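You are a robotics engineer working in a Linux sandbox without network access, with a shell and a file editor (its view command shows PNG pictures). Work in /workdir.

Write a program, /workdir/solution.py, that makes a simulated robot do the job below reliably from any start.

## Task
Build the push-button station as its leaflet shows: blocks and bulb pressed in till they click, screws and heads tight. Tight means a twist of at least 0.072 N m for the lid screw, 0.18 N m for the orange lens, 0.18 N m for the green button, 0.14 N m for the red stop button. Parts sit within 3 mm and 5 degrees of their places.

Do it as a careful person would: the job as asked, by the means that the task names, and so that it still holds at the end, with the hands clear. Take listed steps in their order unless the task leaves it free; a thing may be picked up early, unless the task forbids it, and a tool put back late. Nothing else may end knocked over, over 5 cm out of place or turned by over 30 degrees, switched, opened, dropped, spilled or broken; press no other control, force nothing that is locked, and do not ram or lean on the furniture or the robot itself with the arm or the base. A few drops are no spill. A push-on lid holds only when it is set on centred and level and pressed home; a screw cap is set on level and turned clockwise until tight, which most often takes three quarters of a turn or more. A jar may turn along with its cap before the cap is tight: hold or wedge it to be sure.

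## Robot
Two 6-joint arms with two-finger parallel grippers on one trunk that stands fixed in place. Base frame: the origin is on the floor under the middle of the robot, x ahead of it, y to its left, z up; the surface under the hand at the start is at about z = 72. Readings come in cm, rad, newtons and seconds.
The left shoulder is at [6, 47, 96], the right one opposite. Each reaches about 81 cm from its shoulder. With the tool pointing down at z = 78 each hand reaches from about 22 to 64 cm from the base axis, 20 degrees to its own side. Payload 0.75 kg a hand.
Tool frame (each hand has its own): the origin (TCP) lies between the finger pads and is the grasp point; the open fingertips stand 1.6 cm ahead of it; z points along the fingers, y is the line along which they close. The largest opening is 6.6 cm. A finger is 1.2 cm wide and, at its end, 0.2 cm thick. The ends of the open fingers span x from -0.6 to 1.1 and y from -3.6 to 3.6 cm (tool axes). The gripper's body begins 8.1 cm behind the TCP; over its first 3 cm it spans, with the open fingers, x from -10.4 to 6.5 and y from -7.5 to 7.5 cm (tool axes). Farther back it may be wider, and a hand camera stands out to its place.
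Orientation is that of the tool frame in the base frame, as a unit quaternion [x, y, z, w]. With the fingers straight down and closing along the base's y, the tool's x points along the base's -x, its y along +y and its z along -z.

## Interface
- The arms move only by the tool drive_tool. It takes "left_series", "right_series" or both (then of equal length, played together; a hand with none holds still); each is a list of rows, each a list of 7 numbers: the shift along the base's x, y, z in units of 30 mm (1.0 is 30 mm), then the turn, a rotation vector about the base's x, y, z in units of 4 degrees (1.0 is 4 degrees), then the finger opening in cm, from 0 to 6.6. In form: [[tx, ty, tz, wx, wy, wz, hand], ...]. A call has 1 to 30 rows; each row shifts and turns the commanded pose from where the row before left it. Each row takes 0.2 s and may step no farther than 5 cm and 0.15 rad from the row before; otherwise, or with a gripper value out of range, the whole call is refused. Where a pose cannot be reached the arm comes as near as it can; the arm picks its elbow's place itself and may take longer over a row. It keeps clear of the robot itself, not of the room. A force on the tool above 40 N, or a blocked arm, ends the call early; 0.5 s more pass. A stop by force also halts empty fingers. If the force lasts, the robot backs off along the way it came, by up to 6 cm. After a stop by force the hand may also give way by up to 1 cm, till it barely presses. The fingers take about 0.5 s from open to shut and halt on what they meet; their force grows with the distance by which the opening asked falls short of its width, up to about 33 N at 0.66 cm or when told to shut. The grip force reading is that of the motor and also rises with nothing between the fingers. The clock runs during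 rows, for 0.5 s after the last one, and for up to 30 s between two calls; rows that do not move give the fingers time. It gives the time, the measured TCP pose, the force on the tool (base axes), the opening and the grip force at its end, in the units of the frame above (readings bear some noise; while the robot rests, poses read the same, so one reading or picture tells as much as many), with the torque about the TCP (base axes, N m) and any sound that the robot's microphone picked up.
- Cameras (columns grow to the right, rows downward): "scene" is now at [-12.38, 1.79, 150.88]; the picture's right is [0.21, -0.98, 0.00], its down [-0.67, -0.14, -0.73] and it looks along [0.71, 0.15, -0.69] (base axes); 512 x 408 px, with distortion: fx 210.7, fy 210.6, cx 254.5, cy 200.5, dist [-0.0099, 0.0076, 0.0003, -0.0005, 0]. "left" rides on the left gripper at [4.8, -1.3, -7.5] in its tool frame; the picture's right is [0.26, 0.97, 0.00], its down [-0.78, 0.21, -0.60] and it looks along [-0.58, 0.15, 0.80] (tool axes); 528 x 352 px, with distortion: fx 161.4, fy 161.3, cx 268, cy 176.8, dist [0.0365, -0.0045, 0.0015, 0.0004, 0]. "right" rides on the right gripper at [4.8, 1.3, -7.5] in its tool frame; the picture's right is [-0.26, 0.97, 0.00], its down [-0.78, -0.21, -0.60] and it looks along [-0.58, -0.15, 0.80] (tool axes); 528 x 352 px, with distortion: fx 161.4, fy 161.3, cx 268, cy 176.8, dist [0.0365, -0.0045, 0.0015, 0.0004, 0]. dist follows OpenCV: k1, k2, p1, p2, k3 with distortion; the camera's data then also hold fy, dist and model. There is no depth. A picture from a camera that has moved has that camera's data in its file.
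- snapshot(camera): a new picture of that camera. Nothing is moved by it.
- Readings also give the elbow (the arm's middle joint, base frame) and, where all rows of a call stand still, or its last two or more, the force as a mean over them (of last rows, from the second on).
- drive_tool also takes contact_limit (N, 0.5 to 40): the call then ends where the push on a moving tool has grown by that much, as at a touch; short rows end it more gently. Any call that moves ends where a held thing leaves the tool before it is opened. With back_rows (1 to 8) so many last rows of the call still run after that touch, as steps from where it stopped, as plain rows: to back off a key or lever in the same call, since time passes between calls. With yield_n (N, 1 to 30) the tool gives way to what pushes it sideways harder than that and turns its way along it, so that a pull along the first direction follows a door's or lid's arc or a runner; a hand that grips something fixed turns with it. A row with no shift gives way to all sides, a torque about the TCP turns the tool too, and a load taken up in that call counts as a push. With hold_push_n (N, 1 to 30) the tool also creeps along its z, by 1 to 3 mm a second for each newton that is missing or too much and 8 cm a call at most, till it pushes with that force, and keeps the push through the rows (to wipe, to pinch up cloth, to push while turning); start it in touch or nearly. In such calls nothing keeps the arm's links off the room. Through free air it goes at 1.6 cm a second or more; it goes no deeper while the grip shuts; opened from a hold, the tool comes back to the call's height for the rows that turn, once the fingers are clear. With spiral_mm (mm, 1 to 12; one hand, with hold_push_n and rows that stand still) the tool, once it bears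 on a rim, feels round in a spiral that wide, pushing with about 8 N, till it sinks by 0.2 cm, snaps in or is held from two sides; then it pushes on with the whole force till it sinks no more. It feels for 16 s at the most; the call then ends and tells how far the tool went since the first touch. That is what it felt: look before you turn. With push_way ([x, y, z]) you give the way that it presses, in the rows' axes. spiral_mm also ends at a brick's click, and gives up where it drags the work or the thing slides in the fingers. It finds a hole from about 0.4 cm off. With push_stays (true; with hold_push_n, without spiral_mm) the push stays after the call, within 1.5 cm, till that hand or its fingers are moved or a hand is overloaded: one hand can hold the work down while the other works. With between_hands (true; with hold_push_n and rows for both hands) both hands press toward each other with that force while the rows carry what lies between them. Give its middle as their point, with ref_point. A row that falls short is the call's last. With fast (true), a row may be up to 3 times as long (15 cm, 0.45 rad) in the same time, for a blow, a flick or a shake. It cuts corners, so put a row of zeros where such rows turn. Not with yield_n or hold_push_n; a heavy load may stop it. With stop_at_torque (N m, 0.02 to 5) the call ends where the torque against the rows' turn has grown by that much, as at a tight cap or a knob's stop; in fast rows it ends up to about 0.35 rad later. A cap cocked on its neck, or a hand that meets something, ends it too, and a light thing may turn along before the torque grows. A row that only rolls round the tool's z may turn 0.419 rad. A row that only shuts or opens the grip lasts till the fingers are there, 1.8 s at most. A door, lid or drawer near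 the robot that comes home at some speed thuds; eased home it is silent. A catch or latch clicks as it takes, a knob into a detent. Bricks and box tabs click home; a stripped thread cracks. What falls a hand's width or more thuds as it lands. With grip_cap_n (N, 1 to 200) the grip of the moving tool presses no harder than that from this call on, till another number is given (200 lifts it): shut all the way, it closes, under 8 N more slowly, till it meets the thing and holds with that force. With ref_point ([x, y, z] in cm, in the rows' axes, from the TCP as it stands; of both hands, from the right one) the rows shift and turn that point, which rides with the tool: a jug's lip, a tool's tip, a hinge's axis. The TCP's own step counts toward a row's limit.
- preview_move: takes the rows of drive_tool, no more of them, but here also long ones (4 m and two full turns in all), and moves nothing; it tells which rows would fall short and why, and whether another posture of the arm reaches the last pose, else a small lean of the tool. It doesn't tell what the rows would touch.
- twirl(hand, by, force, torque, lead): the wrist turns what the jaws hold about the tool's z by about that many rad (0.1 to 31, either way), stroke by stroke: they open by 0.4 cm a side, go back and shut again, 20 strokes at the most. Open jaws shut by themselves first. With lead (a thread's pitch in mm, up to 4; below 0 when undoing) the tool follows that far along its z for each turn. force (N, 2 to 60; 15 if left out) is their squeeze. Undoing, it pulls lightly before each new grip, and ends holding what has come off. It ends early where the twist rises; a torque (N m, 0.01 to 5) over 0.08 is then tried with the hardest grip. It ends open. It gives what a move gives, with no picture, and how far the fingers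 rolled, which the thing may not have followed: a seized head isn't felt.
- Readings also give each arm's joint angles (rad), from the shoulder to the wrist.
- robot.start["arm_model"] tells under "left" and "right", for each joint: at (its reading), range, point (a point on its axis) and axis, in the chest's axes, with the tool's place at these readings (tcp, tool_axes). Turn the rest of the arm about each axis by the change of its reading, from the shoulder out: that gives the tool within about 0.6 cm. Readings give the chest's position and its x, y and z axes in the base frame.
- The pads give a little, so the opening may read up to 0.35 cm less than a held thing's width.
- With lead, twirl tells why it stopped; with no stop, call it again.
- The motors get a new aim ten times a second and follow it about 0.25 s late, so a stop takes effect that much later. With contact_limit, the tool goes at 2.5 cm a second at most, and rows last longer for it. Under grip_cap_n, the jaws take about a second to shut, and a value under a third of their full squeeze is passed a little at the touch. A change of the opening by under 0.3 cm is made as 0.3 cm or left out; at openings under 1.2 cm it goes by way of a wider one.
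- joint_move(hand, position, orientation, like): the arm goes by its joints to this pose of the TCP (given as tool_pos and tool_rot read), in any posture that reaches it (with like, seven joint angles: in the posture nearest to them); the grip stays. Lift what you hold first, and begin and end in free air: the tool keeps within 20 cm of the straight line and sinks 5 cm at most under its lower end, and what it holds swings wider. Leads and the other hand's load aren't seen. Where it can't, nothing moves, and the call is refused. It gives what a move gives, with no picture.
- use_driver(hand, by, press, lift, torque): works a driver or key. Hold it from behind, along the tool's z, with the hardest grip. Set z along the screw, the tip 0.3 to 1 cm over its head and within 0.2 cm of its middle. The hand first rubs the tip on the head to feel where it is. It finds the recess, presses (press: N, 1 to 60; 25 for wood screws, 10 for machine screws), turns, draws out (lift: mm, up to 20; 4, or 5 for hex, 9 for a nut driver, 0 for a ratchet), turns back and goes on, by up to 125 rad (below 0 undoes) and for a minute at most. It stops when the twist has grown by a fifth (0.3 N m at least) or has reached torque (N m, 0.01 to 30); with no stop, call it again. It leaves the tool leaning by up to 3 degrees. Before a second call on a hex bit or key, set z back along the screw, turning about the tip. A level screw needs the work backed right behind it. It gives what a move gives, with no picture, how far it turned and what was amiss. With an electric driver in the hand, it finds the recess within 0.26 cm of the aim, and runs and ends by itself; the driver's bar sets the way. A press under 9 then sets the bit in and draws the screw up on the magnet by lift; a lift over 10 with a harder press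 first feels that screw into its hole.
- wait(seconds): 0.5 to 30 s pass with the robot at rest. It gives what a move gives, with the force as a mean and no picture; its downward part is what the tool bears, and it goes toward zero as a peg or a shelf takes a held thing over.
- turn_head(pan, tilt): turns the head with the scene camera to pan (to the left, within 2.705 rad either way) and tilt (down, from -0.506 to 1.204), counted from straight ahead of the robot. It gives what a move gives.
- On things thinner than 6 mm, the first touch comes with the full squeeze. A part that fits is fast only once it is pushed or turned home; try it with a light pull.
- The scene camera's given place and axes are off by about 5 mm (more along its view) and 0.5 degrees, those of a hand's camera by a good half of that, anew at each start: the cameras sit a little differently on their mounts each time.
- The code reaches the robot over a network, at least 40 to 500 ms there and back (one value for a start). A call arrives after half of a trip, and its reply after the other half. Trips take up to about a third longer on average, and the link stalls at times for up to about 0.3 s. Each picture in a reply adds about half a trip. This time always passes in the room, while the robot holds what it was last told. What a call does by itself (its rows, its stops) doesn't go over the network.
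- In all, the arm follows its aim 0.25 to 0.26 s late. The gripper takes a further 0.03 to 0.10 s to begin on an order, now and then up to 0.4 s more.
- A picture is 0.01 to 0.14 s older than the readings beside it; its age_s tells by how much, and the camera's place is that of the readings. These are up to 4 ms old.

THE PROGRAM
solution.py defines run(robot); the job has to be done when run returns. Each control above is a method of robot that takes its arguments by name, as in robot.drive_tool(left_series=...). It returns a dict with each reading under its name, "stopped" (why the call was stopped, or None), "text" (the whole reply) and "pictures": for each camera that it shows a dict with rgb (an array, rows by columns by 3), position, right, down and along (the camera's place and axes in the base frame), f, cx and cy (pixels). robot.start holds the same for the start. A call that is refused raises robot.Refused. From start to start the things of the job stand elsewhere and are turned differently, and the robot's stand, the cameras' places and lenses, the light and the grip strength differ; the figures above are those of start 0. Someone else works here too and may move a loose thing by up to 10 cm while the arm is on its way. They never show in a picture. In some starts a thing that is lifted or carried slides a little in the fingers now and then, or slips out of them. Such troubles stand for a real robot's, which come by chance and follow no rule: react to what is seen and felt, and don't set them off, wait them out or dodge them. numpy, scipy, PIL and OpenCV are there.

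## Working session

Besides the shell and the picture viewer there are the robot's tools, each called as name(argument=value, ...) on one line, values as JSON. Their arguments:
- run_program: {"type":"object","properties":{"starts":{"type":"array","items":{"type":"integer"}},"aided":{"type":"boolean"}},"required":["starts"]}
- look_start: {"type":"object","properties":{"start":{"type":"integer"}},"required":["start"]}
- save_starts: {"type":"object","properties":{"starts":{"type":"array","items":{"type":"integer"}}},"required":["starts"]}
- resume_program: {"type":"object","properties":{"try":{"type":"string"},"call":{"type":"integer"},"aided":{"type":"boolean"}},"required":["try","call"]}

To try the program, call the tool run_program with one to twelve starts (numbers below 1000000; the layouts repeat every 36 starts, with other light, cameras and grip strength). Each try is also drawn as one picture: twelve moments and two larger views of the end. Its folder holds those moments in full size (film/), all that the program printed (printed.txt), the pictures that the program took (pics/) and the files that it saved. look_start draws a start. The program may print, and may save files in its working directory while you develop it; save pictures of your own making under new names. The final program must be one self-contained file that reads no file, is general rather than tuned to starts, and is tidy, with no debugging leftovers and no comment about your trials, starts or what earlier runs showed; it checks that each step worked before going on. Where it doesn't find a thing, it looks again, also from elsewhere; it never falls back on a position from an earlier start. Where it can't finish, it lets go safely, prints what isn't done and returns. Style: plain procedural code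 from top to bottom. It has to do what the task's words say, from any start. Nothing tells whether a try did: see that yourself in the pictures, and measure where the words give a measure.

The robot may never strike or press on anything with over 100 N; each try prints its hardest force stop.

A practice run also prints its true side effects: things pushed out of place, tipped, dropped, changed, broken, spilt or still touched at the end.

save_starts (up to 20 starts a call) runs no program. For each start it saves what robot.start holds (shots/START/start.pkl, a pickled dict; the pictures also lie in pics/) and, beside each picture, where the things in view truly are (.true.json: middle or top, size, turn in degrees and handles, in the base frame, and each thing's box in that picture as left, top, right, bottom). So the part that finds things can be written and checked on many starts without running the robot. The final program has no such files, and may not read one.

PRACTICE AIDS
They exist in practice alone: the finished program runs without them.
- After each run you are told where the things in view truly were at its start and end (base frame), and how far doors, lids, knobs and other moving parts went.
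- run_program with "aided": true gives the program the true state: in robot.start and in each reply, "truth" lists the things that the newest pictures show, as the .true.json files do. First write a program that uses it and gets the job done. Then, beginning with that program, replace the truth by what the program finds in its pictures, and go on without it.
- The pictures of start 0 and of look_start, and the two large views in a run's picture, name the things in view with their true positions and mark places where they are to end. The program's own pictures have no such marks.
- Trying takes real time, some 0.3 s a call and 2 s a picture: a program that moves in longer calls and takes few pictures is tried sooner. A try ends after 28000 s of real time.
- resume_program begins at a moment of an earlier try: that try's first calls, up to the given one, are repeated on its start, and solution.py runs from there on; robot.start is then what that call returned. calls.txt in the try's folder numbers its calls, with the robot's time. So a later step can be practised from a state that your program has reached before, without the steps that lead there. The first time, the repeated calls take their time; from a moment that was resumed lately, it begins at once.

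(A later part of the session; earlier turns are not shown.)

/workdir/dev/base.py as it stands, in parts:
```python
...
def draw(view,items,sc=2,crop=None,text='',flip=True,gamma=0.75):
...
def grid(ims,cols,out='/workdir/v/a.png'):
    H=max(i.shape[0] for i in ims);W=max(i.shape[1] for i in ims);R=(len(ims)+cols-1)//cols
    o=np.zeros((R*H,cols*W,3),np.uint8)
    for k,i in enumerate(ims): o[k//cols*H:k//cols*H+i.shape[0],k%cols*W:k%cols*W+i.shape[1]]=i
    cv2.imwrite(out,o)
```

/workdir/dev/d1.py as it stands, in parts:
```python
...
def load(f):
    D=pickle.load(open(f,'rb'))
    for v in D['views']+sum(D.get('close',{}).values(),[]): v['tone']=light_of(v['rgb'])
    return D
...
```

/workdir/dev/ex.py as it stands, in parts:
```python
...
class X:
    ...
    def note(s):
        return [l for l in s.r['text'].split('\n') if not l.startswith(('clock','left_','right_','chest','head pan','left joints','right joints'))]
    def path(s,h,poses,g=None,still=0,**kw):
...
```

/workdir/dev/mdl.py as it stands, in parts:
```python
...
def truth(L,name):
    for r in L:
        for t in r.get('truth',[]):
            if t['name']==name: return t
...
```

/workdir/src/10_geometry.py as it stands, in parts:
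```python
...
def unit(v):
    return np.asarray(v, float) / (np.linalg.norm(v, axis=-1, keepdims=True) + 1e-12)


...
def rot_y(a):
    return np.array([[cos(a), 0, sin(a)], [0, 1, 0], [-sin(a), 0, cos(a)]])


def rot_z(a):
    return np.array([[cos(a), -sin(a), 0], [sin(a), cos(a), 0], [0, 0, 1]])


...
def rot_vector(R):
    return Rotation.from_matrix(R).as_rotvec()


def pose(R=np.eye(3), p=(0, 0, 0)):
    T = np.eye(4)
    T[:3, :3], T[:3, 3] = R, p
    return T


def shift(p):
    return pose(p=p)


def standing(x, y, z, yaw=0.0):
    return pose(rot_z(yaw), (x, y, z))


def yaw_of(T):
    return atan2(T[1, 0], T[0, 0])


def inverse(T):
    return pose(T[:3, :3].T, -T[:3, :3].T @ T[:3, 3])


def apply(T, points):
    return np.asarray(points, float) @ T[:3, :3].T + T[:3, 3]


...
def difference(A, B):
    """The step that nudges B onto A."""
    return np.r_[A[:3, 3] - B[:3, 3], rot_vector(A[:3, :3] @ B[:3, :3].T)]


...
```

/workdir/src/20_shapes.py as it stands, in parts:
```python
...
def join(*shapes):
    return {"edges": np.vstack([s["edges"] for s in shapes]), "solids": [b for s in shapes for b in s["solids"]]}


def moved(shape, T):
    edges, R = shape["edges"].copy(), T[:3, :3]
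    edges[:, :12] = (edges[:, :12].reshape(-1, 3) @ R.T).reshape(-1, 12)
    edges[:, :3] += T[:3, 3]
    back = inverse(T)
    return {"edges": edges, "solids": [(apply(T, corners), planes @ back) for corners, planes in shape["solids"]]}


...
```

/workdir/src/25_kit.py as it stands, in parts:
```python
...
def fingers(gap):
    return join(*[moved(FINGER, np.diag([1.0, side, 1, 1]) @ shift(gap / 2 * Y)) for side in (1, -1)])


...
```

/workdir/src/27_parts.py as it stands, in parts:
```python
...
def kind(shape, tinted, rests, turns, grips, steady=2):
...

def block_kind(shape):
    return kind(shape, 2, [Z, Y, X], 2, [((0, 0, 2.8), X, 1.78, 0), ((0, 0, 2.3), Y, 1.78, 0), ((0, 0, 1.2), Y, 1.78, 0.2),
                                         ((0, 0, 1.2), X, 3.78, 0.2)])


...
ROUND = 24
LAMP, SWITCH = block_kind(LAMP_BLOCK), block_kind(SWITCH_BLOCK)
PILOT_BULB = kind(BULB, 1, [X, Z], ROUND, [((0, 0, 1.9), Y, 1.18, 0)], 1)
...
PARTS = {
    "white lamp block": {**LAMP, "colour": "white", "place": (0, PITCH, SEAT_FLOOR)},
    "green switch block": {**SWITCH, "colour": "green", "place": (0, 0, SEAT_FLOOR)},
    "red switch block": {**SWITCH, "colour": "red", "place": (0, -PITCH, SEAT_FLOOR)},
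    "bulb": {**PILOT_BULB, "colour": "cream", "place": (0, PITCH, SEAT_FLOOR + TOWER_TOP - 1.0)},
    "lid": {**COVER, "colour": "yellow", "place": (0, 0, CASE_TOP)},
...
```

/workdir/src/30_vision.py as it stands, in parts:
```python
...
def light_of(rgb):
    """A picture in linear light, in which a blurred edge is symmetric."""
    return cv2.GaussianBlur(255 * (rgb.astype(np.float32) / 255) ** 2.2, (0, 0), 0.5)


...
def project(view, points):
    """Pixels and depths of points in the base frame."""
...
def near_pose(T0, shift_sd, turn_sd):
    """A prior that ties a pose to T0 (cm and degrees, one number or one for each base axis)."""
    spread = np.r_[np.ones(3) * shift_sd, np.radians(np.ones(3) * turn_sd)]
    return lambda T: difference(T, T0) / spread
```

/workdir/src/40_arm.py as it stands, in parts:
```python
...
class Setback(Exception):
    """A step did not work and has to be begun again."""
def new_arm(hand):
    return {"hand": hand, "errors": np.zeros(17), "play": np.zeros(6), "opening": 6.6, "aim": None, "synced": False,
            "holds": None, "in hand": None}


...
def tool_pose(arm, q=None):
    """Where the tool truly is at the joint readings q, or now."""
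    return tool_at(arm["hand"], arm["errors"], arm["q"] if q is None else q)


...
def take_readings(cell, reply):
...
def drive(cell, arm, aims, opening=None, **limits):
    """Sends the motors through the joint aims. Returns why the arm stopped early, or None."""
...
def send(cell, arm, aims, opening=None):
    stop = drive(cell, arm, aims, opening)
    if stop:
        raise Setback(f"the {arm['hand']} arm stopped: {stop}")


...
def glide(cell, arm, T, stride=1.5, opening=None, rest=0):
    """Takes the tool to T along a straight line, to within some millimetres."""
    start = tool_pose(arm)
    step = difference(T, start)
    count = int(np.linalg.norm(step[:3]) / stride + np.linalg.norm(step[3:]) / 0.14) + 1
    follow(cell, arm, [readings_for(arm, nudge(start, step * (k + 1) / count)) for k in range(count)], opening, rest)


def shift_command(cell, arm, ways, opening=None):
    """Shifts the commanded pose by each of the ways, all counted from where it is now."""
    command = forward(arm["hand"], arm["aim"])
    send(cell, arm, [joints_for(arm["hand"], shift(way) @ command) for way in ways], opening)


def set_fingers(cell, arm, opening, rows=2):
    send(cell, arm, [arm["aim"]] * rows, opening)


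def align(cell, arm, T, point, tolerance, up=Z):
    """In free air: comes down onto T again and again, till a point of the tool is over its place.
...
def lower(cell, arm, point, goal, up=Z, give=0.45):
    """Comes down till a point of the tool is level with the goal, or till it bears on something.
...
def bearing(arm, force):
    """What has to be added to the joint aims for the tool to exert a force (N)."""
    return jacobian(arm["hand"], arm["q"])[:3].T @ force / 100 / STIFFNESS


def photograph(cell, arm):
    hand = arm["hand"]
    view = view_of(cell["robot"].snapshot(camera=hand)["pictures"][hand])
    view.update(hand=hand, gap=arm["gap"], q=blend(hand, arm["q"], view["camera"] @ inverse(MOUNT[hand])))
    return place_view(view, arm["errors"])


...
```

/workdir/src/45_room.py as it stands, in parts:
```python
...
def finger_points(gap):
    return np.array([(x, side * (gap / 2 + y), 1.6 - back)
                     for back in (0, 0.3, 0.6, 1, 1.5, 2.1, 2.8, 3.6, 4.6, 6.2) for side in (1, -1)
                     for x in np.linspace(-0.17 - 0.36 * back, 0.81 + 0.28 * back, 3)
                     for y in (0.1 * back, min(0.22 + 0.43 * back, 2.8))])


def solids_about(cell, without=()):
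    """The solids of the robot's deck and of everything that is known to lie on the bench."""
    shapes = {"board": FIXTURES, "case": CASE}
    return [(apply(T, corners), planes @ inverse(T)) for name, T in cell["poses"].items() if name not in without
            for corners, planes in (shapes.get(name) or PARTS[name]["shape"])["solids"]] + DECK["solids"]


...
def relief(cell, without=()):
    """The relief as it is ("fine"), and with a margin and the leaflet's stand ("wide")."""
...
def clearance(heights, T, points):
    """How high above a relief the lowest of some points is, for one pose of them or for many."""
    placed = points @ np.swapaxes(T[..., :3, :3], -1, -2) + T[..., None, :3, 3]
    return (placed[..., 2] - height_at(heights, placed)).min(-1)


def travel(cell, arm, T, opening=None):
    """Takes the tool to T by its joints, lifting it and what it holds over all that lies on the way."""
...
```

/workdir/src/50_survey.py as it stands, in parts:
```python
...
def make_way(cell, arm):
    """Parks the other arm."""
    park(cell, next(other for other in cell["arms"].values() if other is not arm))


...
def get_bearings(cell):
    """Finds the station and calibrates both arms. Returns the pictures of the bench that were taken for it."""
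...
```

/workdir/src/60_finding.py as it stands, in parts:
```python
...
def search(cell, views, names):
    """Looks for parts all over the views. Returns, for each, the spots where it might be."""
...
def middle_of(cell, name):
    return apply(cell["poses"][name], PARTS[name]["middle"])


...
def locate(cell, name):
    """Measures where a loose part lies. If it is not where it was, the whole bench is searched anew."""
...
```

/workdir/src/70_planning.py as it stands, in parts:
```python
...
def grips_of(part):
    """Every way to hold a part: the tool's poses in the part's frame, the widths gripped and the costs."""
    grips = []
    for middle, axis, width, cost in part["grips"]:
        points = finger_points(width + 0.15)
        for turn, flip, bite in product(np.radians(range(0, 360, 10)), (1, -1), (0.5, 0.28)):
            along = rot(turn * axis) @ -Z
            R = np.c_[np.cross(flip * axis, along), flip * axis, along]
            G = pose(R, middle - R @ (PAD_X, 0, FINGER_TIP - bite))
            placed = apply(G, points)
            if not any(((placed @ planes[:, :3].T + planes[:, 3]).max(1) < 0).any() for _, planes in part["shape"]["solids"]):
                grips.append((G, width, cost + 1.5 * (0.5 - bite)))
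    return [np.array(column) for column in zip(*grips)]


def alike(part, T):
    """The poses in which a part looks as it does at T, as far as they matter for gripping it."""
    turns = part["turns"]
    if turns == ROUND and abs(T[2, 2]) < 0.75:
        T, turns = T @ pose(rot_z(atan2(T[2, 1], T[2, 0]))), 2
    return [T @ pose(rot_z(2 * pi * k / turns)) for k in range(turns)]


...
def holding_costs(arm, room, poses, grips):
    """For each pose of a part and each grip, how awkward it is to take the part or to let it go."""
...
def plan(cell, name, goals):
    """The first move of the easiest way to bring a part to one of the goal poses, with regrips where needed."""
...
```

View /workdir/runs/016_start2/film.png

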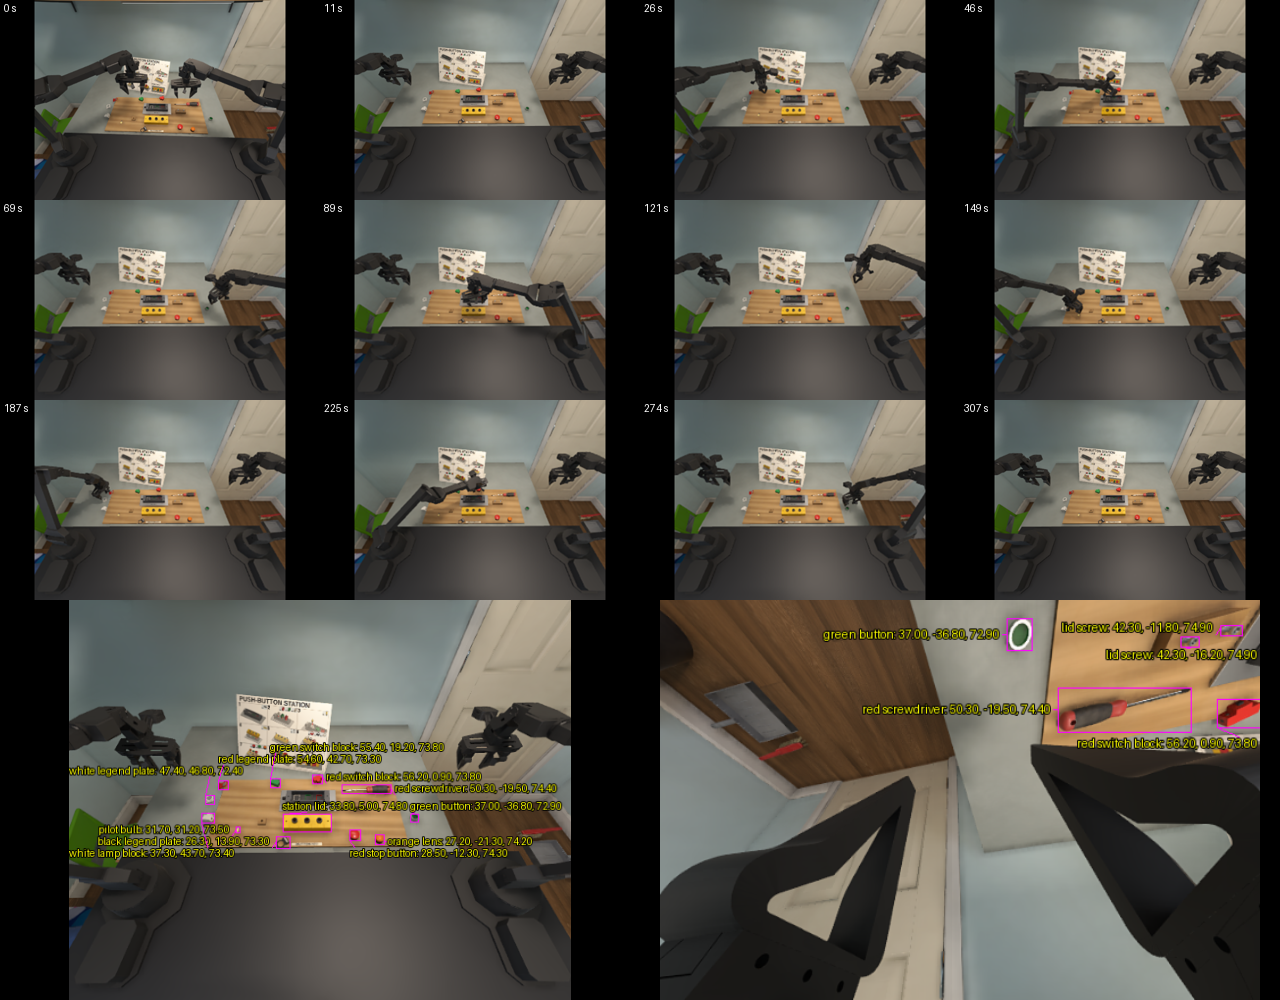

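```bash
cd /workdir/dev && cat tr.py; ls ../shots/2 ../shots/2/pics; python - <<'E'
import json,glob
ab={'station lid':'lid','white legend plate':'wp','black legend plate':'bp','red legend plate':'rp','white lamp block':'wB','green switch block':'gB','red switch block':'rB','pilot bulb':'bu','lid screw':'sc','orange lens':'oH','green button':'gH','red stop button':'rH'}
for s in range(36):
    T={}
    for f in glob.glob(f'../shots/{s}/pics/*.true.json'):
        d=json.load(open(f)); d=d if isinstance(d,list) else d.get('things',d)
        for t in d: T[(t['name'],round(t['centre'][1]))]=t
    c=[t for t in T.values() if t['name']=='station case'][0]['centre']
    o=[]
    for n,a in ab.items():
        for t in T.values():
            if t['name']==n and not(a=='sc' and t['tilt']==0) and not (a=='lid' and t['yaw']==-90): o.append('%s %d,%d%s'%(a,t['centre'][0],t['centre'][1],'/%d'%t['tilt'] if t['tilt']!=(90 if a in('wB','gB','rB','bu') else 0) else ''))
    print(s,'C%d,%d'%(c[0],c[1]),' '.join(o))
E
```

```text
import json,sys
for s in range(40):
    th={}
    L=[]
    for c in ['scene','left','right']:
        for t in json.load(open(f'shots/{s}/pics/000_{c}.true.json'))['things']:
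            k=(t['name'],tuple(t['centre']))
            if k not in th: th[k]=t
    print('---',s)
    for k,t in sorted(th.items()):
        print('  ',t['name'],t['centre'],t['size'],t['yaw'],t['tilt'],t['foot_top_z'],{a:b for a,b in t.items() if a not in('name','centre','size','yaw','tilt','foot_top_z','box')} or '')
../shots/2:
pics
start.pkl

../shots/2/pics:
000_left.json
000_left.png
000_left.true.json
000_right.json
000_right.png
000_right.true.json
000_scene.json
000_scene.png
000_scene.true.json
0 C50,0 wp 56,42 bp 36,15 rp 47,30 wB 35,26 gB 61,2 rB 65,23 bu 39,10 oH 32,-30 gH 30,-12 rH 32,-21
1 C45,-5 wp 53,28 bp 30,21 rp 42,36 wB 31,10 gB 56,-3 rB 60,13 bu 36,21 oH 33,-17 gH 24,-34 rH 29,-23
2 C45,5 wp 47,46 bp 26,13 rp 54,42/23 wB 37,43 gB 55,19 rB 56,0 bu 31,31 oH 27,-21 gH 37,-36/180 rH 28,-12
3 C50,5 lid 34,10 wp 48,44 bp 47,29 rp 47,35 wB 36,24 gB 58,10 rB 59,16 bu 46,19 oH 33,-20 gH 29,-6/31 rH 30,-14
4 C50,0 wp 58,41 bp 30,15 rp 47,30 wB 33,21 gB 61,5 rB 63,27/73 bu 44,38 oH 31,-8 gH 30,-30 rH 30,-14
5 C50,-5 wp 57,36 bp 34,8 rp 44,32/33 wB 40,-20 gB 64,14/72 rB 62,28 bu 51,8 oH 43,-49/91 gH 34,-19 rH 33,-40
6 C50,0 lid 34,8 wp 58,35 bp 33,21 rp 46,38/20 wB 30,-11 gB 58,14 rB 61,9 bu 31,-5 oH 40,-15 gH 30,-26 rH 31,-18
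7 C45,5 lid 33,7 wp 53,38 bp 42,29 rp 42,35 wB 43,22/0 gB 55,1 rB 58,11/78 bu 31,31 oH 38,-33/22 gH 30,-29 rH 26,-17
8 C45,5 wp 49,41 bp 30,23 rp 42,35 wB 30,35 gB 57,22 rB 59,13/70 bu 36,43 oH 30,-18 gH 34,-8 rH 27,-24
9 C45,5 lid 33,1 wp 45,43/18 bp 27,28 rp 42,35 wB 34,15 gB 59,34/99 rB 56,14 bu 26,1 oH 25,-9 gH 26,-19 rH 33,-12
10 C45,-5 wp 44,37 bp 31,24 rp 52,33 wB 34,9 gB 59,13 rB 54,16 bu 27,-6 oH 27,-13 gH 25,-38 rH 33,-18
11 C50,0 wp 57,38/21 bp 31,9 rp 51,40 wB 37,34 gB 66,26 rB 59,15 bu 41,36 oH 46,-38/19 gH 32,-21 rH 30,1
12 C55,-5 wp 60,25 bp 39,21 rp 60,36 wB 44,8 gB 70,22/99 rB 67,26 bu 38,12 oH 37,-36 gH 36,-23 rH 35,-15
13 C50,5 lid 36,5 wp 45,44/18 bp 47,29 rp 56,46 wB 48,22/0 gB 64,28/107 rB 64,15/100 bu 36,19 oH 33,-21 gH 37,-10 rH 33,-30
14 C50,-5 lid 36,-2 wp 59,34/17 bp 47,19 rp 47,25 wB 31,13 gB 63,26/62 rB 61,8 oH 35,-36 gH 46,-41 rH 32,-23
15 C50,5 lid 37,6 wp 55,35 bp 40,43/15 rp 47,35 wB 34,27 gB 60,12 rB 59,21 bu 40,18 oH 32,-5 gH 39,-6 rH 32,-19
16 C45,0 wp 49,40 bp 31,18 rp 42,30 wB 26,8 gB 59,31 rB 54,23 bu 33,26 oH 25,-7 gH 31,-38/23 rH 27,-18
17 C45,-5 wp 40,36 bp 29,7 rp 55,36 wB 26,2 gB 56,15 rB 59,5/87 bu 46,8 oH 27,-39 gH 25,-19 rH 27,-31
18 C45,-5 wp 50,25 bp 27,4 rp 39,35 wB 30,11 gB 58,19/75 rB 57,6 bu 28,-12 oH 26,-16 gH 28,-23 rH 36,-18
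19 C50,-5 wp 55,35 bp 47,19 rp 47,35 wB 36,13 gB 64,17/102 rB 64,11 bu 31,4 oH 33,-23 gH 32,-42/27 rH 31,-16
20 C45,0 wp 54,40 bp 29,27 rp 44,39 wB 28,20 gB 51,15 rB 56,13 bu 32,34 oH 33,-14 gH 25,-14 rH 26,9
21 C45,-5 lid 32,0 wp 50,35 bp 31,14 rp 42,31 wB 44,10 gB 58,13/100 rB 56,7 bu 33,26 oH 24,-33 gH 24,-23/32 rH 32,-18
22 C50,0 wp 55,37/22 bp 31,7 rp 49,39/12 wB 46,14 gB 61,27 rB 60,13 bu 40,26 oH 33,-36 gH 34,-23 rH 31,-10
23 C45,0 wp 55,34 bp 29,29 rp 48,39 wB 27,18 gB 58,9/59 rB 58,22/67 bu 44,15 oH 39,-36 gH 25,-35 rH 26,2
24 C45,-5 wp 54,31/29 bp 31,12 rp 42,33/15 wB 43,12/0 gB 59,22/98 rB 59,4/97 bu 28,5 oH 32,-47/180 gH 28,-36 rH 27,1
25 C50,0 lid 35,-4 wp 55,38/18 bp 35,13 rp 46,40 wB 37,28 gB 60,10 rB 59,18 bu 47,26 oH 31,-26 gH 36,-37/27 rH 32,-20
26 C45,5 wp 44,45 bp 24,1/30 rp 53,43/15 wB 23,8/61 gB 56,1 rB 57,10 bu 38,41 oH 31,-31 gH 28,-18 rH 30,-10
27 C45,-5 wp 54,24 bp 32,14 rp 49,32/23 wB 33,6 gB 55,-5 rB 53,14 bu 36,21 oH 26,4 gH 25,-39 rH 26,-31
28 C50,0 lid 38,6 wp 59,27 bp 47,24 rp 56,40 wB 34,25 gB 60,1 rB 61,16 bu 35,19 oH 30,0 gH 41,-11 rH 31,-10
29 C45,-5 wp 50,25 bp 36,8 rp 42,25 wB 31,21 gB 58,20/63 rB 55,31 bu 42,9 oH 28,-36 gH 36,-43/24 rH 30,-23
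30 C45,-5 wp 54,30 bp 28,16 rp 46,34 wB 33,7 gB 58,15/96 rB 55,-7 bu 31,-17 oH 25,-36 gH 32,-41 rH 25,5
31 C45,-5 lid 29,0 wp 42,33/16 bp 42,19 rp 42,25 wB 28,18 gB 58,24/62 rB 55,-16 bu 38,11 oH 26,-28 gH 26,-34 rH 25,-22
32 C45,5 lid 34,0 wp 40,45 bp 25,3 rp 55,46 wB 38,20 gB 57,10 rB 59,27/104 oH 25,-23 gH 39,-37/180 rH 27,-17
33 C45,-5 wp 43,36 bp 24,2/33 rp 55,34/18 wB 30,18 gB 55,-7 rB 58,9/85 bu 33,5 oH 27,-5 gH 26,-13 rH 30,-21
34 C50,10 lid 34,14 wp 55,40 bp 33,29 rp 58,49 wB 48,27/0 gB 64,38/101 rB 63,13/91 bu 43,24 oH 38,-3 gH 32,-6 rH 31,-23
35 C45,0 wp 54,33 bp 32,15 rp 42,37/25 wB 27,0 gB 53,16 rB 59,15 bu 25,19 oH 27,-14 gH 38,-38/21 rH 28,-34
```

```bash
cd /workdir/dev && cat > d4.py <<'E'
from d1 import *
import os
def searched(s):
    f=f'/workdir/dev/cell_{s}.pkl'
    if not os.path.exists(f):
        D=load(f'/workdir/runs/016_start{s}/survey.pkl'); cell={'poses':dict(D['poses']),'arms':D['arms'],'fitted':{}}
        search(cell,D['views'],list(PARTS)); pickle.dump(cell,open(f,'wb'))
    return pickle.load(open(f,'rb'))
if __name__=='__main__':
  for s,n in ((24,'green switch block'),(24,'red switch block'),(24,'red plate'),(13,'red switch block'),(32,'green switch block')):
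    cell=searched(s); p=PARTS[n]; T=cell['poses'][n]; room=relief(cell,[n]); g=grips_of(p)
    print(s,n,'up',T[2,:3],'board',apply(inverse(cell['poses']['board']),middle_of(cell,n)))
    P=np.array(alike(p,T))
    for arm in cell['arms'].values():
        c=holding_costs(arm,room,P,g); print(arm['hand'],len(g[0]),np.isfinite(c).sum(),c.min())
E
python d4.py
```

```text
24 green switch block up [ 0.285  0.952 -0.111] board [17.726 27.351  0.465]
left 478 0 inf
right 478 0 inf
24 red switch block up [ 0.238  0.965 -0.114] board [18.12   9.831  0.444]
left 478 0 inf
right 478 0 inf
24 red plate up [ 0.085 -0.002 -0.996] board [ 0.871 38.418 -0.198]
left 192 0 inf
right 192 0 inf
13 red switch block up [ 0.196  0.969 -0.151] board [18.59  10.247  0.372]
left 478 0 inf
right 478 0 inf
32 green switch block up [-0.  1. -0.] board [16.652  5.539  0.742]
left 478 0 inf
right 478 0 inf
```

```bash
cd /workdir && python - <<'E'
import re
p='src/27_parts.py'; s=open(p).read()
s=s.replace('''    return kind(shape, 2, [Z, Y, X], 2, [((0, 0, 2.8), X, 1.78, 0), ((0, 0, 2.3), Y, 1.78, 0), ((0, 0, 1.2), Y, 1.78, 0.2),
                                         ((0, 0, 1.2), X, 3.78, 0.2)])''','''    return kind(shape, 2, [Z, Y, X], 2, [((0, 0, 2.8), X, 1.78, 0), ((0, 0, 2.3), Y, 1.78, 0), ((0, 0, 1.2), Y, 1.78, 0.2),
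                                         ((0, 0, 1.2), X, 3.78, 0.2), ((1.55, 0, 1.07), Z, 2.14, 0.8),
                                         ((0, 0, height / 2), Z, height, 0.5)])''')
s=s.replace('def block_kind(shape):','def block_kind(shape, height):').replace('block_kind(LAMP_BLOCK), block_kind(SWITCH_BLOCK)','block_kind(LAMP_BLOCK, TOWER_TOP), block_kind(SWITCH_BLOCK, 3.78)')
open(p,'w').write(s)
p='src/70_planning.py'; s=open(p).read()
s=s.replace("along = rot(turn * axis) @ -Z","along = rot(turn * axis) @ (X if axis[2] else -Z)")
open(p,'w').write(s)
E
cat > src/80_handling.py <<'E'
# ---------------------------------------------------------------- picking up and putting down

TIPS = np.array([PAD_X, 0, FINGER_TIP])


def sight(cell, view, name, without=()):
    """Where a thing on the bench appears in a view from near by, and the share of its edges that were found."""
    T, shape = cell["poses"][name], CASE if name == "case" else PARTS[name]["shape"]
    return fit([view], shape, T, near_pose(T, (0.3, 0.3, 0.05), (0.7, 0.7, 4)), (6, 3, 2), solids_about(cell, [name, *without]))[:2]


def opening_for(cell, name, T, width):
    """The widest useful opening at which the fingers have room at T."""
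    room = relief(cell, [name])["fine"]
    return next((width + extra for extra in (2.0, 1.5, 1.0) if clearance(room, T, finger_points(width + extra + 0.3)) > 0), width + 0.6)


def grip(cell, arm, force):
    drive(cell, arm, [arm["aim"]], 0, grip_cap_n=force)
    drive(cell, arm, [arm["aim"]] * 2, 0)


def look_at_hand(cell, arm, shift_sd, turn_sd):
    """Measures how the held part sits between the fingers. Returns the picture, with the part as a solid in it."""
    view, shape = photograph(cell, arm), PARTS[arm["holds"]]["shape"]
    tool, before = view["tool"], arm["in hand"]
    spread = np.r_[shift_sd, 0.03, shift_sd, np.radians(np.array([0.3, 1, 0.3]) * turn_sd)]
    pads = apply(inverse(before), TIPS - 0.4 * Z)

    def prior(T):
        return difference(inverse(tool) @ T @ shift(pads), before @ shift(pads)) / spread

    T, found, length = fit([view], shape, tool @ before, prior, (8, 4, 2, 2))
    debug("hand", cell, view, shape, T, found, length, prior(T) * spread)
    arm["in hand"] = inverse(tool) @ T
    view["solids"] = view["solids"] + moved(shape, T)["solids"]
    return view


def pick(cell, name, move):
    arm, part, width = move["arm"], PARTS[name], move["width"]
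    cell["poses"][name] = move["from"]
    T = move["from"] @ move["grip"]
    up = unit(Z - T[:3, 2])
    make_way(cell, arm)
    travel(cell, arm, shift(4.5 * up) @ T, 6.6)
    view = photograph(cell, arm)
    seen, found = sight(cell, view, name)
    debug("hover", cell, view, part["shape"], seen, found, difference(seen, move["from"]))
    if found < 0.3:
        raise Setback(f"the {name} is not where it was")
    if part["turns"] == ROUND:
        seen = seen @ pose(rot_z(-yaw_of(inverse(move["from"]) @ seen)))
    T = seen @ move["grip"]
    arm["opening"] = opening_for(cell, name, T, width)
    align(cell, arm, shift(0.6 * Z) @ T, TIPS, 0.1)
    lower(cell, arm, TIPS, apply(T, TIPS))
    debug("down", cell, difference(tool_pose(arm), T))
    grip(cell, arm, 200)
    debug("grip", cell, arm["gap"], width, difference(tool_pose(arm), T))
    actual = inverse(T) @ tool_pose(arm)
    arm["in hand"] = inverse(move["grip"] @ pose(rot_y(rot_vector(actual[:3, :3])[1]), actual[:3, 3] * (1, 0, 1)))
    arm["holds"] = name
    cell["poses"].pop(name)
    glide(cell, arm, shift(4 * Z) @ tool_pose(arm))
    if not -0.45 < arm["gap"] - width < 0.3:
        raise Setback(f"the {name} was not gripped")
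    look_at_hand(cell, arm, 0.15, 6)


def let_go(cell, arm):
    name, T = arm["holds"], tool_pose(arm)
    cell["poses"][name], arm["holds"] = T @ arm["in hand"], None
    set_fingers(cell, arm, opening_for(cell, name, T, arm["gap"] + 0.1), 3)
    shift_command(cell, arm, [k * Z for k in (0.5, 1.2, 2.5, 4)])


def put_down(cell, arm, goal):
    point = apply(arm["in hand"], PARTS[arm["holds"]]["middle"])
    T = goal @ inverse(arm["in hand"])
    travel(cell, arm, shift(3 * Z) @ T)
    align(cell, arm, shift(0.5 * Z) @ T, point, 0.5)
    height = lower(cell, arm, point, apply(T, point) - 0.1 * Z)
    debug("put", cell, height)
    let_go(cell, arm)
E
cat > src/85_fitting.py <<'E'
# ---------------------------------------------------------------- fitting parts

FEELING = [(0, 0)] + [(r * cos(2.4 * k), r * sin(2.4 * k)) for k in range(1, 24) for r in [0.045 * k ** 0.5]]


def station_shape(cell):
    return join(CASE, *[moved(PARTS[name]["shape"], T) for name, T in cell["fitted"].items()])


def sight_station(cell, view):
    """Where the case, with all that is fitted to it, appears in a view."""
    T, shape = cell["poses"]["case"], station_shape(cell)
    others = solids_about(cell, ["case", *cell["fitted"]])
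    seen, found, _ = fit([view], shape, T, near_pose(T, (0.4, 0.4, 0.1), (0.5, 0.5, 2)), (8, 4, 2, 2), others)
    debug("station", cell, view, shape, seen, found, difference(seen, T))
    cell["poses"]["case"] = standing(*seen[:2, 3], BOARD_TOP, yaw_of(seen))
    cell["poses"].update({name: cell["poses"]["case"] @ T for name, T in cell["fitted"].items()})
    return seen


def set_in(cell, arm, place, entry):
    """Brings the held part over its place in the case's frame and feels its way past the entry."""
    travel(cell, arm, shift((entry + 3.5) * Z) @ cell["poses"]["case"] @ place @ inverse(arm["in hand"]))
    goal = sight_station(cell, look_at_hand(cell, arm, 0.1, 4)) @ place
    align(cell, arm, shift((entry + 0.5) * Z) @ goal @ inverse(arm["in hand"]), arm["in hand"][:3, 3], 0.3)
    for offset in FEELING:
        goal = sight_station(cell, look_at_hand(cell, arm, 0.1, 4)) @ place
        foot = arm["in hand"][:3, 3]
        miss = align(cell, arm, shift((*offset, entry + 0.2)) @ goal @ inverse(arm["in hand"]), foot, 0.05)
        height = lower(cell, arm, foot, goal[:3, 3])
        debug("lower", cell, np.array(offset), miss, height, difference(tool_pose(arm) @ arm["in hand"], goal), cell["clicks"])
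        if height < entry - 0.15:
            return goal
    raise Setback(f"the {arm['holds']} did not go in")


def press(cell, arm, goal):
    aim, clicks = arm["aim"], cell["clicks"]
    for force in (4, 8, 12, 16, 20, 25, 30):
        send(cell, arm, [aim + bearing(arm, -force * Z)] * 2)
        debug("press", cell, force, difference(tool_pose(arm) @ arm["in hand"], goal), arm["force"], cell["clicks"])
        if cell["clicks"] > clicks:
            break
    send(cell, arm, [aim])
    return cell["clicks"] > clicks
E
cat > dev/devrun.py <<'E'
"dev harness: logs calls, keeps views"
import base
from base import *
class Spy:
    def __init__(s,robot,n=0): s._r=robot; s.Refused=robot.Refused; s.start=robot.start; s.truth={}; s.f=open('trace.txt','w'); s.n=n; s.clock=0; s.note(robot.start); s.last=robot.start
    def note(s,r):
        for t in r.get('truth',[]): s.truth[t['name']+(str(round(t['centre'][1])) if t['name']=='lid screw' else '')]=t
        s.clock=r.get('clock',s.clock)
    def __getattr__(s,name):
        def call(**kw):
            s.n+=1
            try: r=getattr(s._r,name)(**kw)
            except s.Refused as e: s.log('REFUSED',name,e); raise
            s.note(r); s.last=r
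            notes=[l for l in r['text'].split('\n') if l and not l.startswith(('clock','left_','right_','chest','head pan','left joints','right joints','taken','truth'))]
            if notes or r.get('stopped'): s.log('NOTE',name,r.get('stopped'),notes)
            return r
        return call
    def log(s,*a): print(f'[{s.n} {s.clock:.0f}s]',*[round(float(x),3) if isinstance(x,(float,np.floating)) else x for x in a],file=s.f,flush=True)
def slim(v): return {k:x for k,x in v.items() if k not in('tone','tints','open')}
def debug(tag,cell,*a):
    r=cell['robot']
    if a and isinstance(a[0],dict) and 'rgb' in a[0]:
        os.makedirs('dbg',exist_ok=True); v,sh,T=a[:3]; a=a[3:]
        px=project(v,apply(T,sh['edges'][:,:3]))[0].clip(0,(528,352)); c=(px.min(0)+px.max(0))/2; h=int(np.ptp(px,axis=0).max()/2+14)
        im=draw(v,[(sh,T)],sc=max(1,round(200/h)),crop=(c,h)); im=cv2.resize(im,(360,360),interpolation=cv2.INTER_AREA)
        cv2.putText(im,f'{r.n} {tag}',(4,14),0,0.5,(0,255,255),1); cv2.imwrite(f'dbg/{r.n:04d}_{tag}.png',im)
        pickle.dump((slim(v),T),open(f'dbg/{r.n:04d}_{tag}.pkl','wb'))
    r.log(tag,*a)
base.debug=debug
def checkpoint(cell,tag=''):
    r=cell['robot']; os.makedirs('ck',exist_ok=True); pickle.dump({k:v for k,v in cell.items() if k!='robot'},open(f'ck/{r.n}.pkl','wb')); r.log('CHECKPOINT',tag,'cpu %.0f'%time.process_time())
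base.checkpoint=checkpoint
def begin(robot,ck=None):
    if ck and robot.start['clock']>0:
        run,n=ck; cell=pickle.load(open(f'/workdir/runs/{run}/ck/{n}.pkl','rb')); cell['robot']=Spy(robot,n); return cell
    cell={"robot":Spy(robot),"arms":{h:new_arm(h) for h in SIDE},"poses":{},"clicks":0,"fitted":{}}
    take_readings(cell,robot.start)
    search(cell,get_bearings(cell),list(PARTS)); checkpoint(cell,'survey')
    return cell
E
cat > dev/m.py <<'E'
import sys,glob,cv2,numpy as np
from base import grid
run=sys.argv[1]; lo,hi=int(sys.argv[2]),int(sys.argv[3]); tags=sys.argv[4].split(',') if len(sys.argv)>4 and sys.argv[4] else None; sz=int(sys.argv[5]) if len(sys.argv)>5 else 300
fs=[f for f in sorted(glob.glob(f'/workdir/runs/{run}/dbg/*.png')) if lo<=int(f.split('/')[-1][:4])<=hi and (not tags or f.split('_')[-1][:-4] in tags)]
grid([cv2.resize(cv2.imread(f),(sz,sz),interpolation=cv2.INTER_AREA) for f in fs[:30]],min(len(fs),1500//sz))
E
cat > solution.py <<'E'
import sys; sys.path.insert(0,'/workdir/dev')
from devrun import *
def run(robot):
    cell=begin(robot)
    for name in list(PARTS)[:1]:
        for k in range(4):
            locate(cell,name); part=PARTS[name]
            move=plan(cell,name,[cell['poses']['case']@shift(part['place'])]); arm=move['arm']
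            debug('plan',cell,name,arm['hand'],move['final'],move['cost'],move['width'],(move['from']@move['grip'])[:3,2],(move['to']@move['grip'])[:3,2])
            pick(cell,name,move)
            if move['final']: break
            put_down(cell,arm,move['to'])
        place=inverse(cell['poses']['case'])@move['to']; cell['place']=place; checkpoint(cell,'held')
        base.FEELING[6:]=[]
        try: goal=set_in(cell,arm,place,0.43)
        except Setback: goal=cell['poses']['case']@place
        press(cell,arm,goal); let_go(cell,arm); photograph(cell,arm)
E
cd dev && python d4.py
```

```text
24 green switch block up [ 0.285  0.952 -0.111] board [17.726 27.351  0.465]
left 668 21 0.03554065451224673
right 668 0 inf
24 red switch block up [ 0.238  0.965 -0.114] board [18.12   9.831  0.444]
left 668 20 0.27161515098978156
right 668 0 inf
24 red plate up [ 0.085 -0.002 -0.996] board [ 0.871 38.418 -0.198]
left 192 0 inf
right 192 0 inf
13 red switch block up [ 0.196  0.969 -0.151] board [18.59  10.247  0.372]
left 668 11 0.32873976916381775
right 668 0 inf
32 green switch block up [-0.  1. -0.] board [16.652  5.539  0.742]
left 668 28 0.10768327953696064
right 668 0 inf
```

run_program(starts=[7,1], aided=true)

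```text
start 7: the program ran to its end; ended at 212 s after 106 calls; force stops 0; side effects: none; picture: runs/017_start7/film.png
truly, at the start (base frame, cm): station lid middle [33.0, 7.3, 74.8], turned 83.0 degrees; white legend plate middle [53.8, 38.9, 73.3], turned 160.0 degrees; black legend plate middle [42.6, 29.0, 73.3], turned -90.0 degrees; red legend plate middle [42.6, 35.5, 73.3], turned -90.0 degrees; white lamp block middle [43.3, 22.5, 74.5], turned -90.0 degrees; green switch block middle [55.7, 1.6, 73.8], turned 165.0 degrees; red switch block middle [58.0, 11.3, 73.8], turned 0.0 degrees; pilot bulb middle [31.0, 31.1, 73.5], turned -8.0 degrees; lid screw middle [42.3, -11.8, 74.9], turned -90.0 degrees; lid screw middle [42.3, -16.2, 74.9], turned -90.0 degrees; orange lens middle [38.7, -33.4, 73.8], turned -96.0 degrees; green button middle [30.1, -29.6, 73.8], turned 162.0 degrees; red stop button middle [26.5, -17.6, 74.3], turned -2.0 degrees; station case middle [45.3, 5.0, 74.8], turned -90.0 degrees; button kit board middle [41.3, 5.0, 73.6], turned -90.0 degrees; red screwdriver middle [50.3, -19.5, 74.4], turned 90.0 degrees
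truly, at the end (base frame, cm): station lid middle [33.0, 7.3, 74.8], turned 83.0 degrees; white legend plate middle [53.8, 38.9, 73.3], turned 160.0 degrees; black legend plate middle [42.6, 29.0, 73.3], turned -90.0 degrees; red legend plate middle [42.6, 35.5, 73.3], turned -90.0 degrees; white lamp block middle [45.2, 9.6, 75.7], turned -90.0 degrees; green switch block middle [55.7, 1.6, 73.8], turned 165.0 degrees; red switch block middle [58.0, 11.3, 73.8], turned 0.0 degrees; pilot bulb middle [31.1, 31.2, 73.5], turned 40.0 degrees; lid screw middle [42.3, -11.8, 74.9], turned -90.0 degrees; lid screw middle [42.3, -16.2, 74.9], turned -90.0 degrees; orange lens middle [38.7, -33.4, 73.8], turned -96.0 degrees; green button middle [30.1, -29.6, 73.8], turned 161.0 degrees; red stop button middle [26.5, -17.6, 74.3], turned -2.0 degrees; station case middle [45.2, 5.0, 74.8], turned -90.0 degrees; button kit board middle [41.3, 5.0, 73.6], turned -90.0 degrees; red screwdriver middle [50.3, -19.5, 74.4], turned 90.0 degrees

start 1: the program ran to its end; ended at 268 s after 134 calls; force stops 0; side effects: none; picture: runs/017_start1/film.png
truly, at the start (base frame, cm): station lid middle [33.8, -5.0, 74.8], turned -90.0 degrees; white legend plate middle [53.7, 28.5, 73.3], turned -169.0 degrees; black legend plate middle [30.7, 21.3, 73.3], turned 160.0 degrees; red legend plate middle [42.4, 36.7, 72.4], turned -80.0 degrees; white lamp block middle [31.5, 10.6, 73.8], turned 9.0 degrees; green switch block middle [56.1, -3.7, 73.8], turned -89.0 degrees; red switch block middle [60.7, 13.4, 72.9], turned 4.0 degrees; pilot bulb middle [36.4, 21.8, 73.5], turned 48.0 degrees; lid screw middle [42.3, -21.8, 74.9], turned -90.0 degrees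; lid screw middle [42.3, -26.2, 74.9], turned -90.0 degrees; orange lens middle [33.4, -17.1, 74.2], turned -105.0 degrees; green button middle [24.9, -34.8, 73.8], turned 138.0 degrees; red stop button middle [29.3, -23.5, 74.3], turned 25.0 degrees; station case middle [45.3, -5.0, 74.8], turned -90.0 degrees; button kit board middle [41.3, -5.0, 73.6], turned -90.0 degrees; red screwdriver middle [50.3, -29.5, 74.4], turned 90.0 degrees
truly, at the end (base frame, cm): station lid middle [33.8, -5.0, 74.8], turned -90.0 degrees; white legend plate middle [53.7, 28.5, 73.3], turned -169.0 degrees; black legend plate middle [30.7, 21.3, 73.3], turned 160.0 degrees; red legend plate middle [42.4, 36.7, 72.4], turned -80.0 degrees; white lamp block middle [45.3, -1.8, 75.4], turned 90.0 degrees; green switch block middle [56.1, -3.7, 73.8], turned -88.0 degrees; lid screw middle [42.3, -21.8, 74.9], turned -90.0 degrees; lid screw middle [42.3, -26.2, 74.9], turned -90.0 degrees; orange lens middle [33.4, -17.1, 74.2], turned -105.0 degrees; green button middle [24.9, -34.8, 73.8], turned 138.0 degrees; red stop button middle [29.3, -23.5, 74.3], turned 25.0 degrees; station case middle [45.3, -5.0, 74.8], turned -90.0 degrees; button kit board middle [41.3, -5.0, 73.6], turned -90.0 degrees; button station leaflet middle [71.2, -11.9, 85.3], turned -89.0 degrees; red screwdriver middle [50.3, -29.5, 74.4], turned 90.0 degrees
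```

```bash
cd /workdir/dev && cut -c1-220 ../runs/017_start7/trace.txt; echo; cut -c1-220 ../runs/017_start1/trace.txt; python m.py 017_start1 0 999
```

```text
[66 140s] CHECKPOINT survey cpu 19
[72 164s] plan white lamp block left True 0.024 1.78 [ 0. -0. -1.] [-0.  0. -1.]
[74 169s] hover 0.911 [-0.034 -0.013 -0.021 -0.001 -0.001  0.007]
[78 176s] down [-0.13   0.116 -0.029 -0.004 -0.001 -0.005]
[80 179s] grip 1.73 1.78 [-0.159  0.12  -0.092 -0.004  0.001 -0.004]
[82 180s] hand 0.855 318.962 [ 0.    -0.01   0.009  0.004 -0.004  0.004]
[82 180s] CHECKPOINT held cpu 23
[84 183s] hand 0.85 284.741 [-0.    -0.005  0.295  0.001  0.01  -0.005]
[84 183s] station 0.851 [-0.07   0.008 -0.015 -0.001  0.003  0.001]
[86 186s] hand 0.763 284.736 [ 0.024 -0.005 -0.012  0.001 -0.009  0.009]
[86 186s] station 0.778 [ 0.024 -0.002 -0.02   0.001  0.003 -0.   ]
[95 199s] lower [0 0] [-0.039  0.    -0.118] 0.106 [ 0.007 -0.041  0.106 -0.009 -0.007 -0.002] 0
[96 200s] press 4 [ 0.011 -0.045  0.095 -0.01  -0.007 -0.002] [-2.5  1.6 15.1] 0
[97 202s] press 8 [ 0.013 -0.032  0.083 -0.007 -0.006 -0.003] [-3.5  2.  18.5] 0
[98 203s] NOTE drive_tool None ['heard: snap']
[98 203s] press 12 [ 0.033  0.002 -0.015 -0.007 -0.007 -0.003] [-1.6  2.1 22.9] 0
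[99 204s] press 16 [ 0.044  0.021 -0.024 -0.008 -0.008 -0.004] [-2.2  1.5 26.8] 0
[100 205s] press 20 [ 0.036  0.02  -0.025 -0.008 -0.008 -0.004] [-3.   1.6 26.3] 0
[101 206s] press 25 [ 0.047  0.026 -0.103 -0.008 -0.008 -0.004] [-0.7  0.  29.3] 0
[102 207s] press 30 [ 0.041  0.058 -0.183 -0.007 -0.009 -0.005] [-0.6 -0.1 37.3] 0

[66 134s] CHECKPOINT survey cpu 19
[72 158s] plan white lamp block left False 3.18 3.78 [ 0. -0. -1.] [ 0.  0. -1.]
[74 166s] hover 0.821 [ 0.031  0.009 -0.054 -0.     0.001 -0.001]
[78 173s] down [ 0.019 -0.012  0.06  -0.008 -0.005  0.002]
[80 176s] grip 3.71 3.78 [ 0.01  -0.034  0.034 -0.01  -0.007  0.006]
[82 177s] hand 0.744 450.065 [-0.036  0.026  0.048 -0.012 -0.009 -0.003]
[89 189s] put 0.169
[97 205s] plan white lamp block left True 1.156 1.78 [-0.002 -0.766 -0.643] [ 0.001 -0.643 -0.766]
[99 211s] hover 0.776 [-0.005  0.012  0.009  0.008 -0.002  0.003]
[104 220s] down [-0.106  0.026 -0.041 -0.005  0.003 -0.005]
[106 222s] grip 1.75 1.78 [ 0.021 -0.017  0.015 -0.008 -0.002 -0.002]
[108 224s] hand 0.831 261.908 [-0.082 -0.013  0.044 -0.019 -0.011 -0.012]
[108 224s] CHECKPOINT held cpu 27
[111 232s] hand 0.337 216.252 [-0.011 -0.001 -0.061  0.001 -0.146  0.009]
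[111 232s] station 0.805 [ 0.013  0.023 -0.029  0.004 -0.001 -0.   ]
[114 237s] hand 0.374 216.122 [ 0.013 -0.    -0.117 -0.003 -0.06   0.001]
[114 237s] station 0.803 [-0.011 -0.009  0.018  0.004 -0.004  0.   ]
[123 255s] lower [0 0] [-0.04   0.058 -0.059] -0.014 [-0.021  0.025 -0.014 -0.001  0.004  0.001] 0
[124 256s] press 4 [ 0.013  0.006 -0.059 -0.003 -0.002 -0.003] [-1.   2.3  4.2] 0
[125 258s] press 8 [ 0.138  0.004 -0.154 -0.002 -0.004  0.005] [-0.4  1.4  7.5] 0
[126 259s] press 12 [ 0.141  0.008 -0.168 -0.001 -0.002  0.008] [-1.2  2.7 13.2] 0
[127 260s] press 16 [ 0.145  0.007 -0.163 -0.001  0.001  0.01 ] [-2.2  2.7 17.8] 0
[128 261s] press 20 [ 0.128  0.03  -0.178 -0.     0.006  0.014] [ 0.2  1.6 20.8] 0
[129 262s] press 25 [ 0.155  0.016 -0.168 -0.002  0.003  0.013] [-0.5  3.8 26. ] 0
[130 263s] press 30 [ 0.162  0.026 -0.174 -0.002  0.008  0.017] [-1.   2.4 33.6] 0
```

View /workdir/v/a.png

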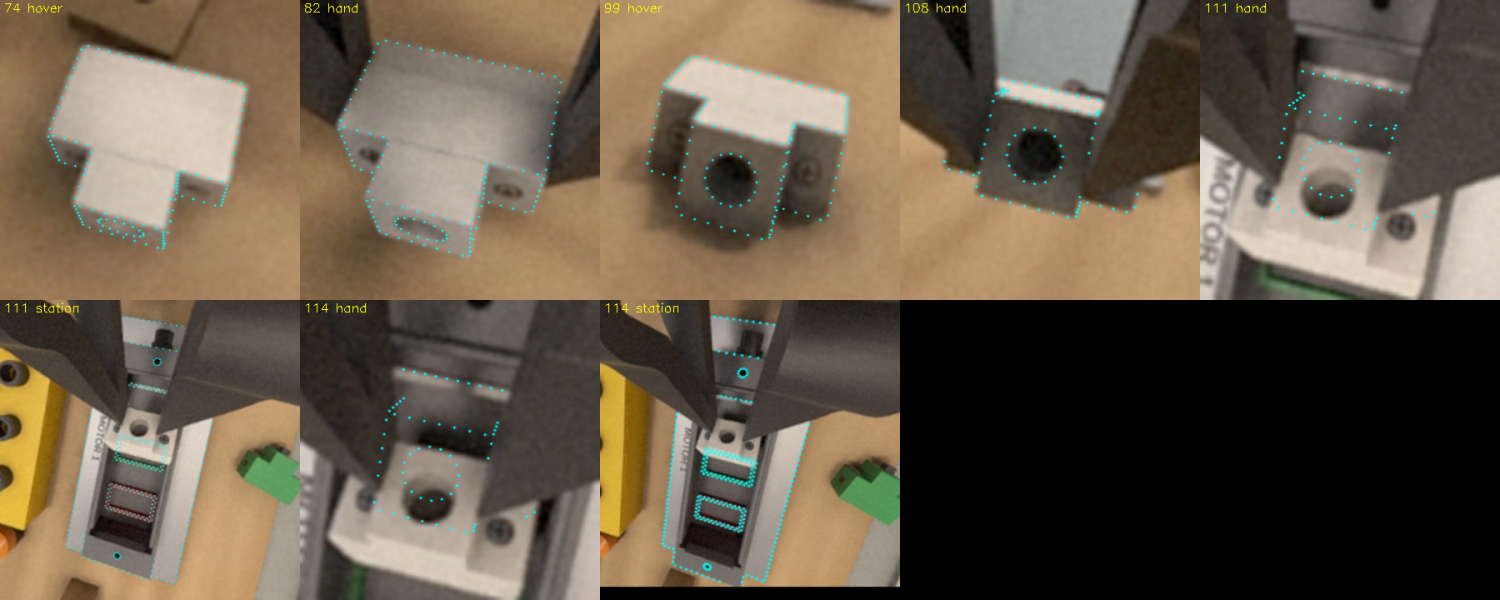

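```bash
cd /workdir/dev && cat > h1.py <<'E'
from base import *
def ld(run,n,tag):
    v,T=pickle.load(open(f'/workdir/runs/{run}/dbg/{n:04d}_{tag}.pkl','rb')); v['tone']=light_of(v['rgb']); return v,T
if __name__=='__main__':
    v0,T0=ld('017_start1',108,'hand'); H=inverse(v0['tool'])@T0; print('pads in part',apply(inverse(H),TIPS))
    v,_=ld('017_start1',111,'hand'); res=[]; t0=time.process_time()
    for x,z,a in product((-.5,0,.5),(-.5,0,.5),(-.4,0,.4)):
        B=shift(TIPS+(x,0,z))@pose(rot_y(a))@shift(-TIPS)@H
        pr=lambda T:difference(inverse(v['tool'])@T@inverse(B)@shift(TIPS),shift(TIPS))/np.r_[.3,.03,.3,.03,.2,.03]
        T,f,l=fit([v],LAMP_BLOCK,v['tool']@B,pr,(8,4,2,2)); res.append((f,l,difference(inverse(v['tool'])@T@inverse(H)@shift(TIPS),shift(TIPS)),T))
    res.sort(key=lambda r:-r[0]); print(time.process_time()-t0)
    for r in res[:10]: print(round(r[0],2),round(r[1]),r[2],apply(inverse(r[3])@v['tool'],TIPS))
    print('gravity in tool',v0['tool'][2,:3],v['tool'][2,:3])
E
python h1.py; sed -n 105,115p ../runs/017_start1/calls.txt
```

```text
pads in part [0.007 0.194 2.648]
0.39649074100000004
0.79 309 [0.458 0.003 0.647 0.033 0.536 0.013] [-0.003 -0.365  3.21 ]
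0.79 309 [0.461 0.004 0.641 0.034 0.535 0.012] [-0.005 -0.367  3.203]
0.76 227 [0.403 0.016 0.707 0.022 0.473 0.023] [-0.006 -0.359  3.246]
0.64 235 [ 0.176  0.008  0.529  0.008 -0.024  0.024] [ 0.007 -0.289  2.927]
0.61 243 [ 0.294 -0.038 -0.065 -0.03  -0.266  0.009] [0.038 0.081 2.368]
0.6 243 [ 0.295 -0.038 -0.067 -0.03  -0.266  0.009] [0.038 0.082 2.365]
0.6 253 [ 0.275 -0.025 -0.03  -0.03  -0.268  0.009] [0.028 0.064 2.403]
0.59 259 [ 0.304 -0.031 -0.086 -0.035 -0.265  0.009] [0.03  0.092 2.348]
0.59 240 [ 0.209  0.006  0.426  0.    -0.048  0.021] [ 0.01  -0.25   2.817]
0.58 295 [ 0.715 -0.     0.504 -0.009  0.054  0.008] [ 0.019 -0.681  2.619]
gravity in tool [-0.766  0.006 -0.643] [ 0.646 -0.03  -0.763]
105 221.3 s drive_tool
106 222.4 s drive_tool
107 223.7 s drive_tool
108 223.9 s snapshot
109 230.8 s drive_tool
110 231.8 s drive_tool
111 232.1 s snapshot
112 234.8 s drive_tool
113 237.1 s drive_tool
114 237.2 s snapshot
115 239.7 s drive_tool
```

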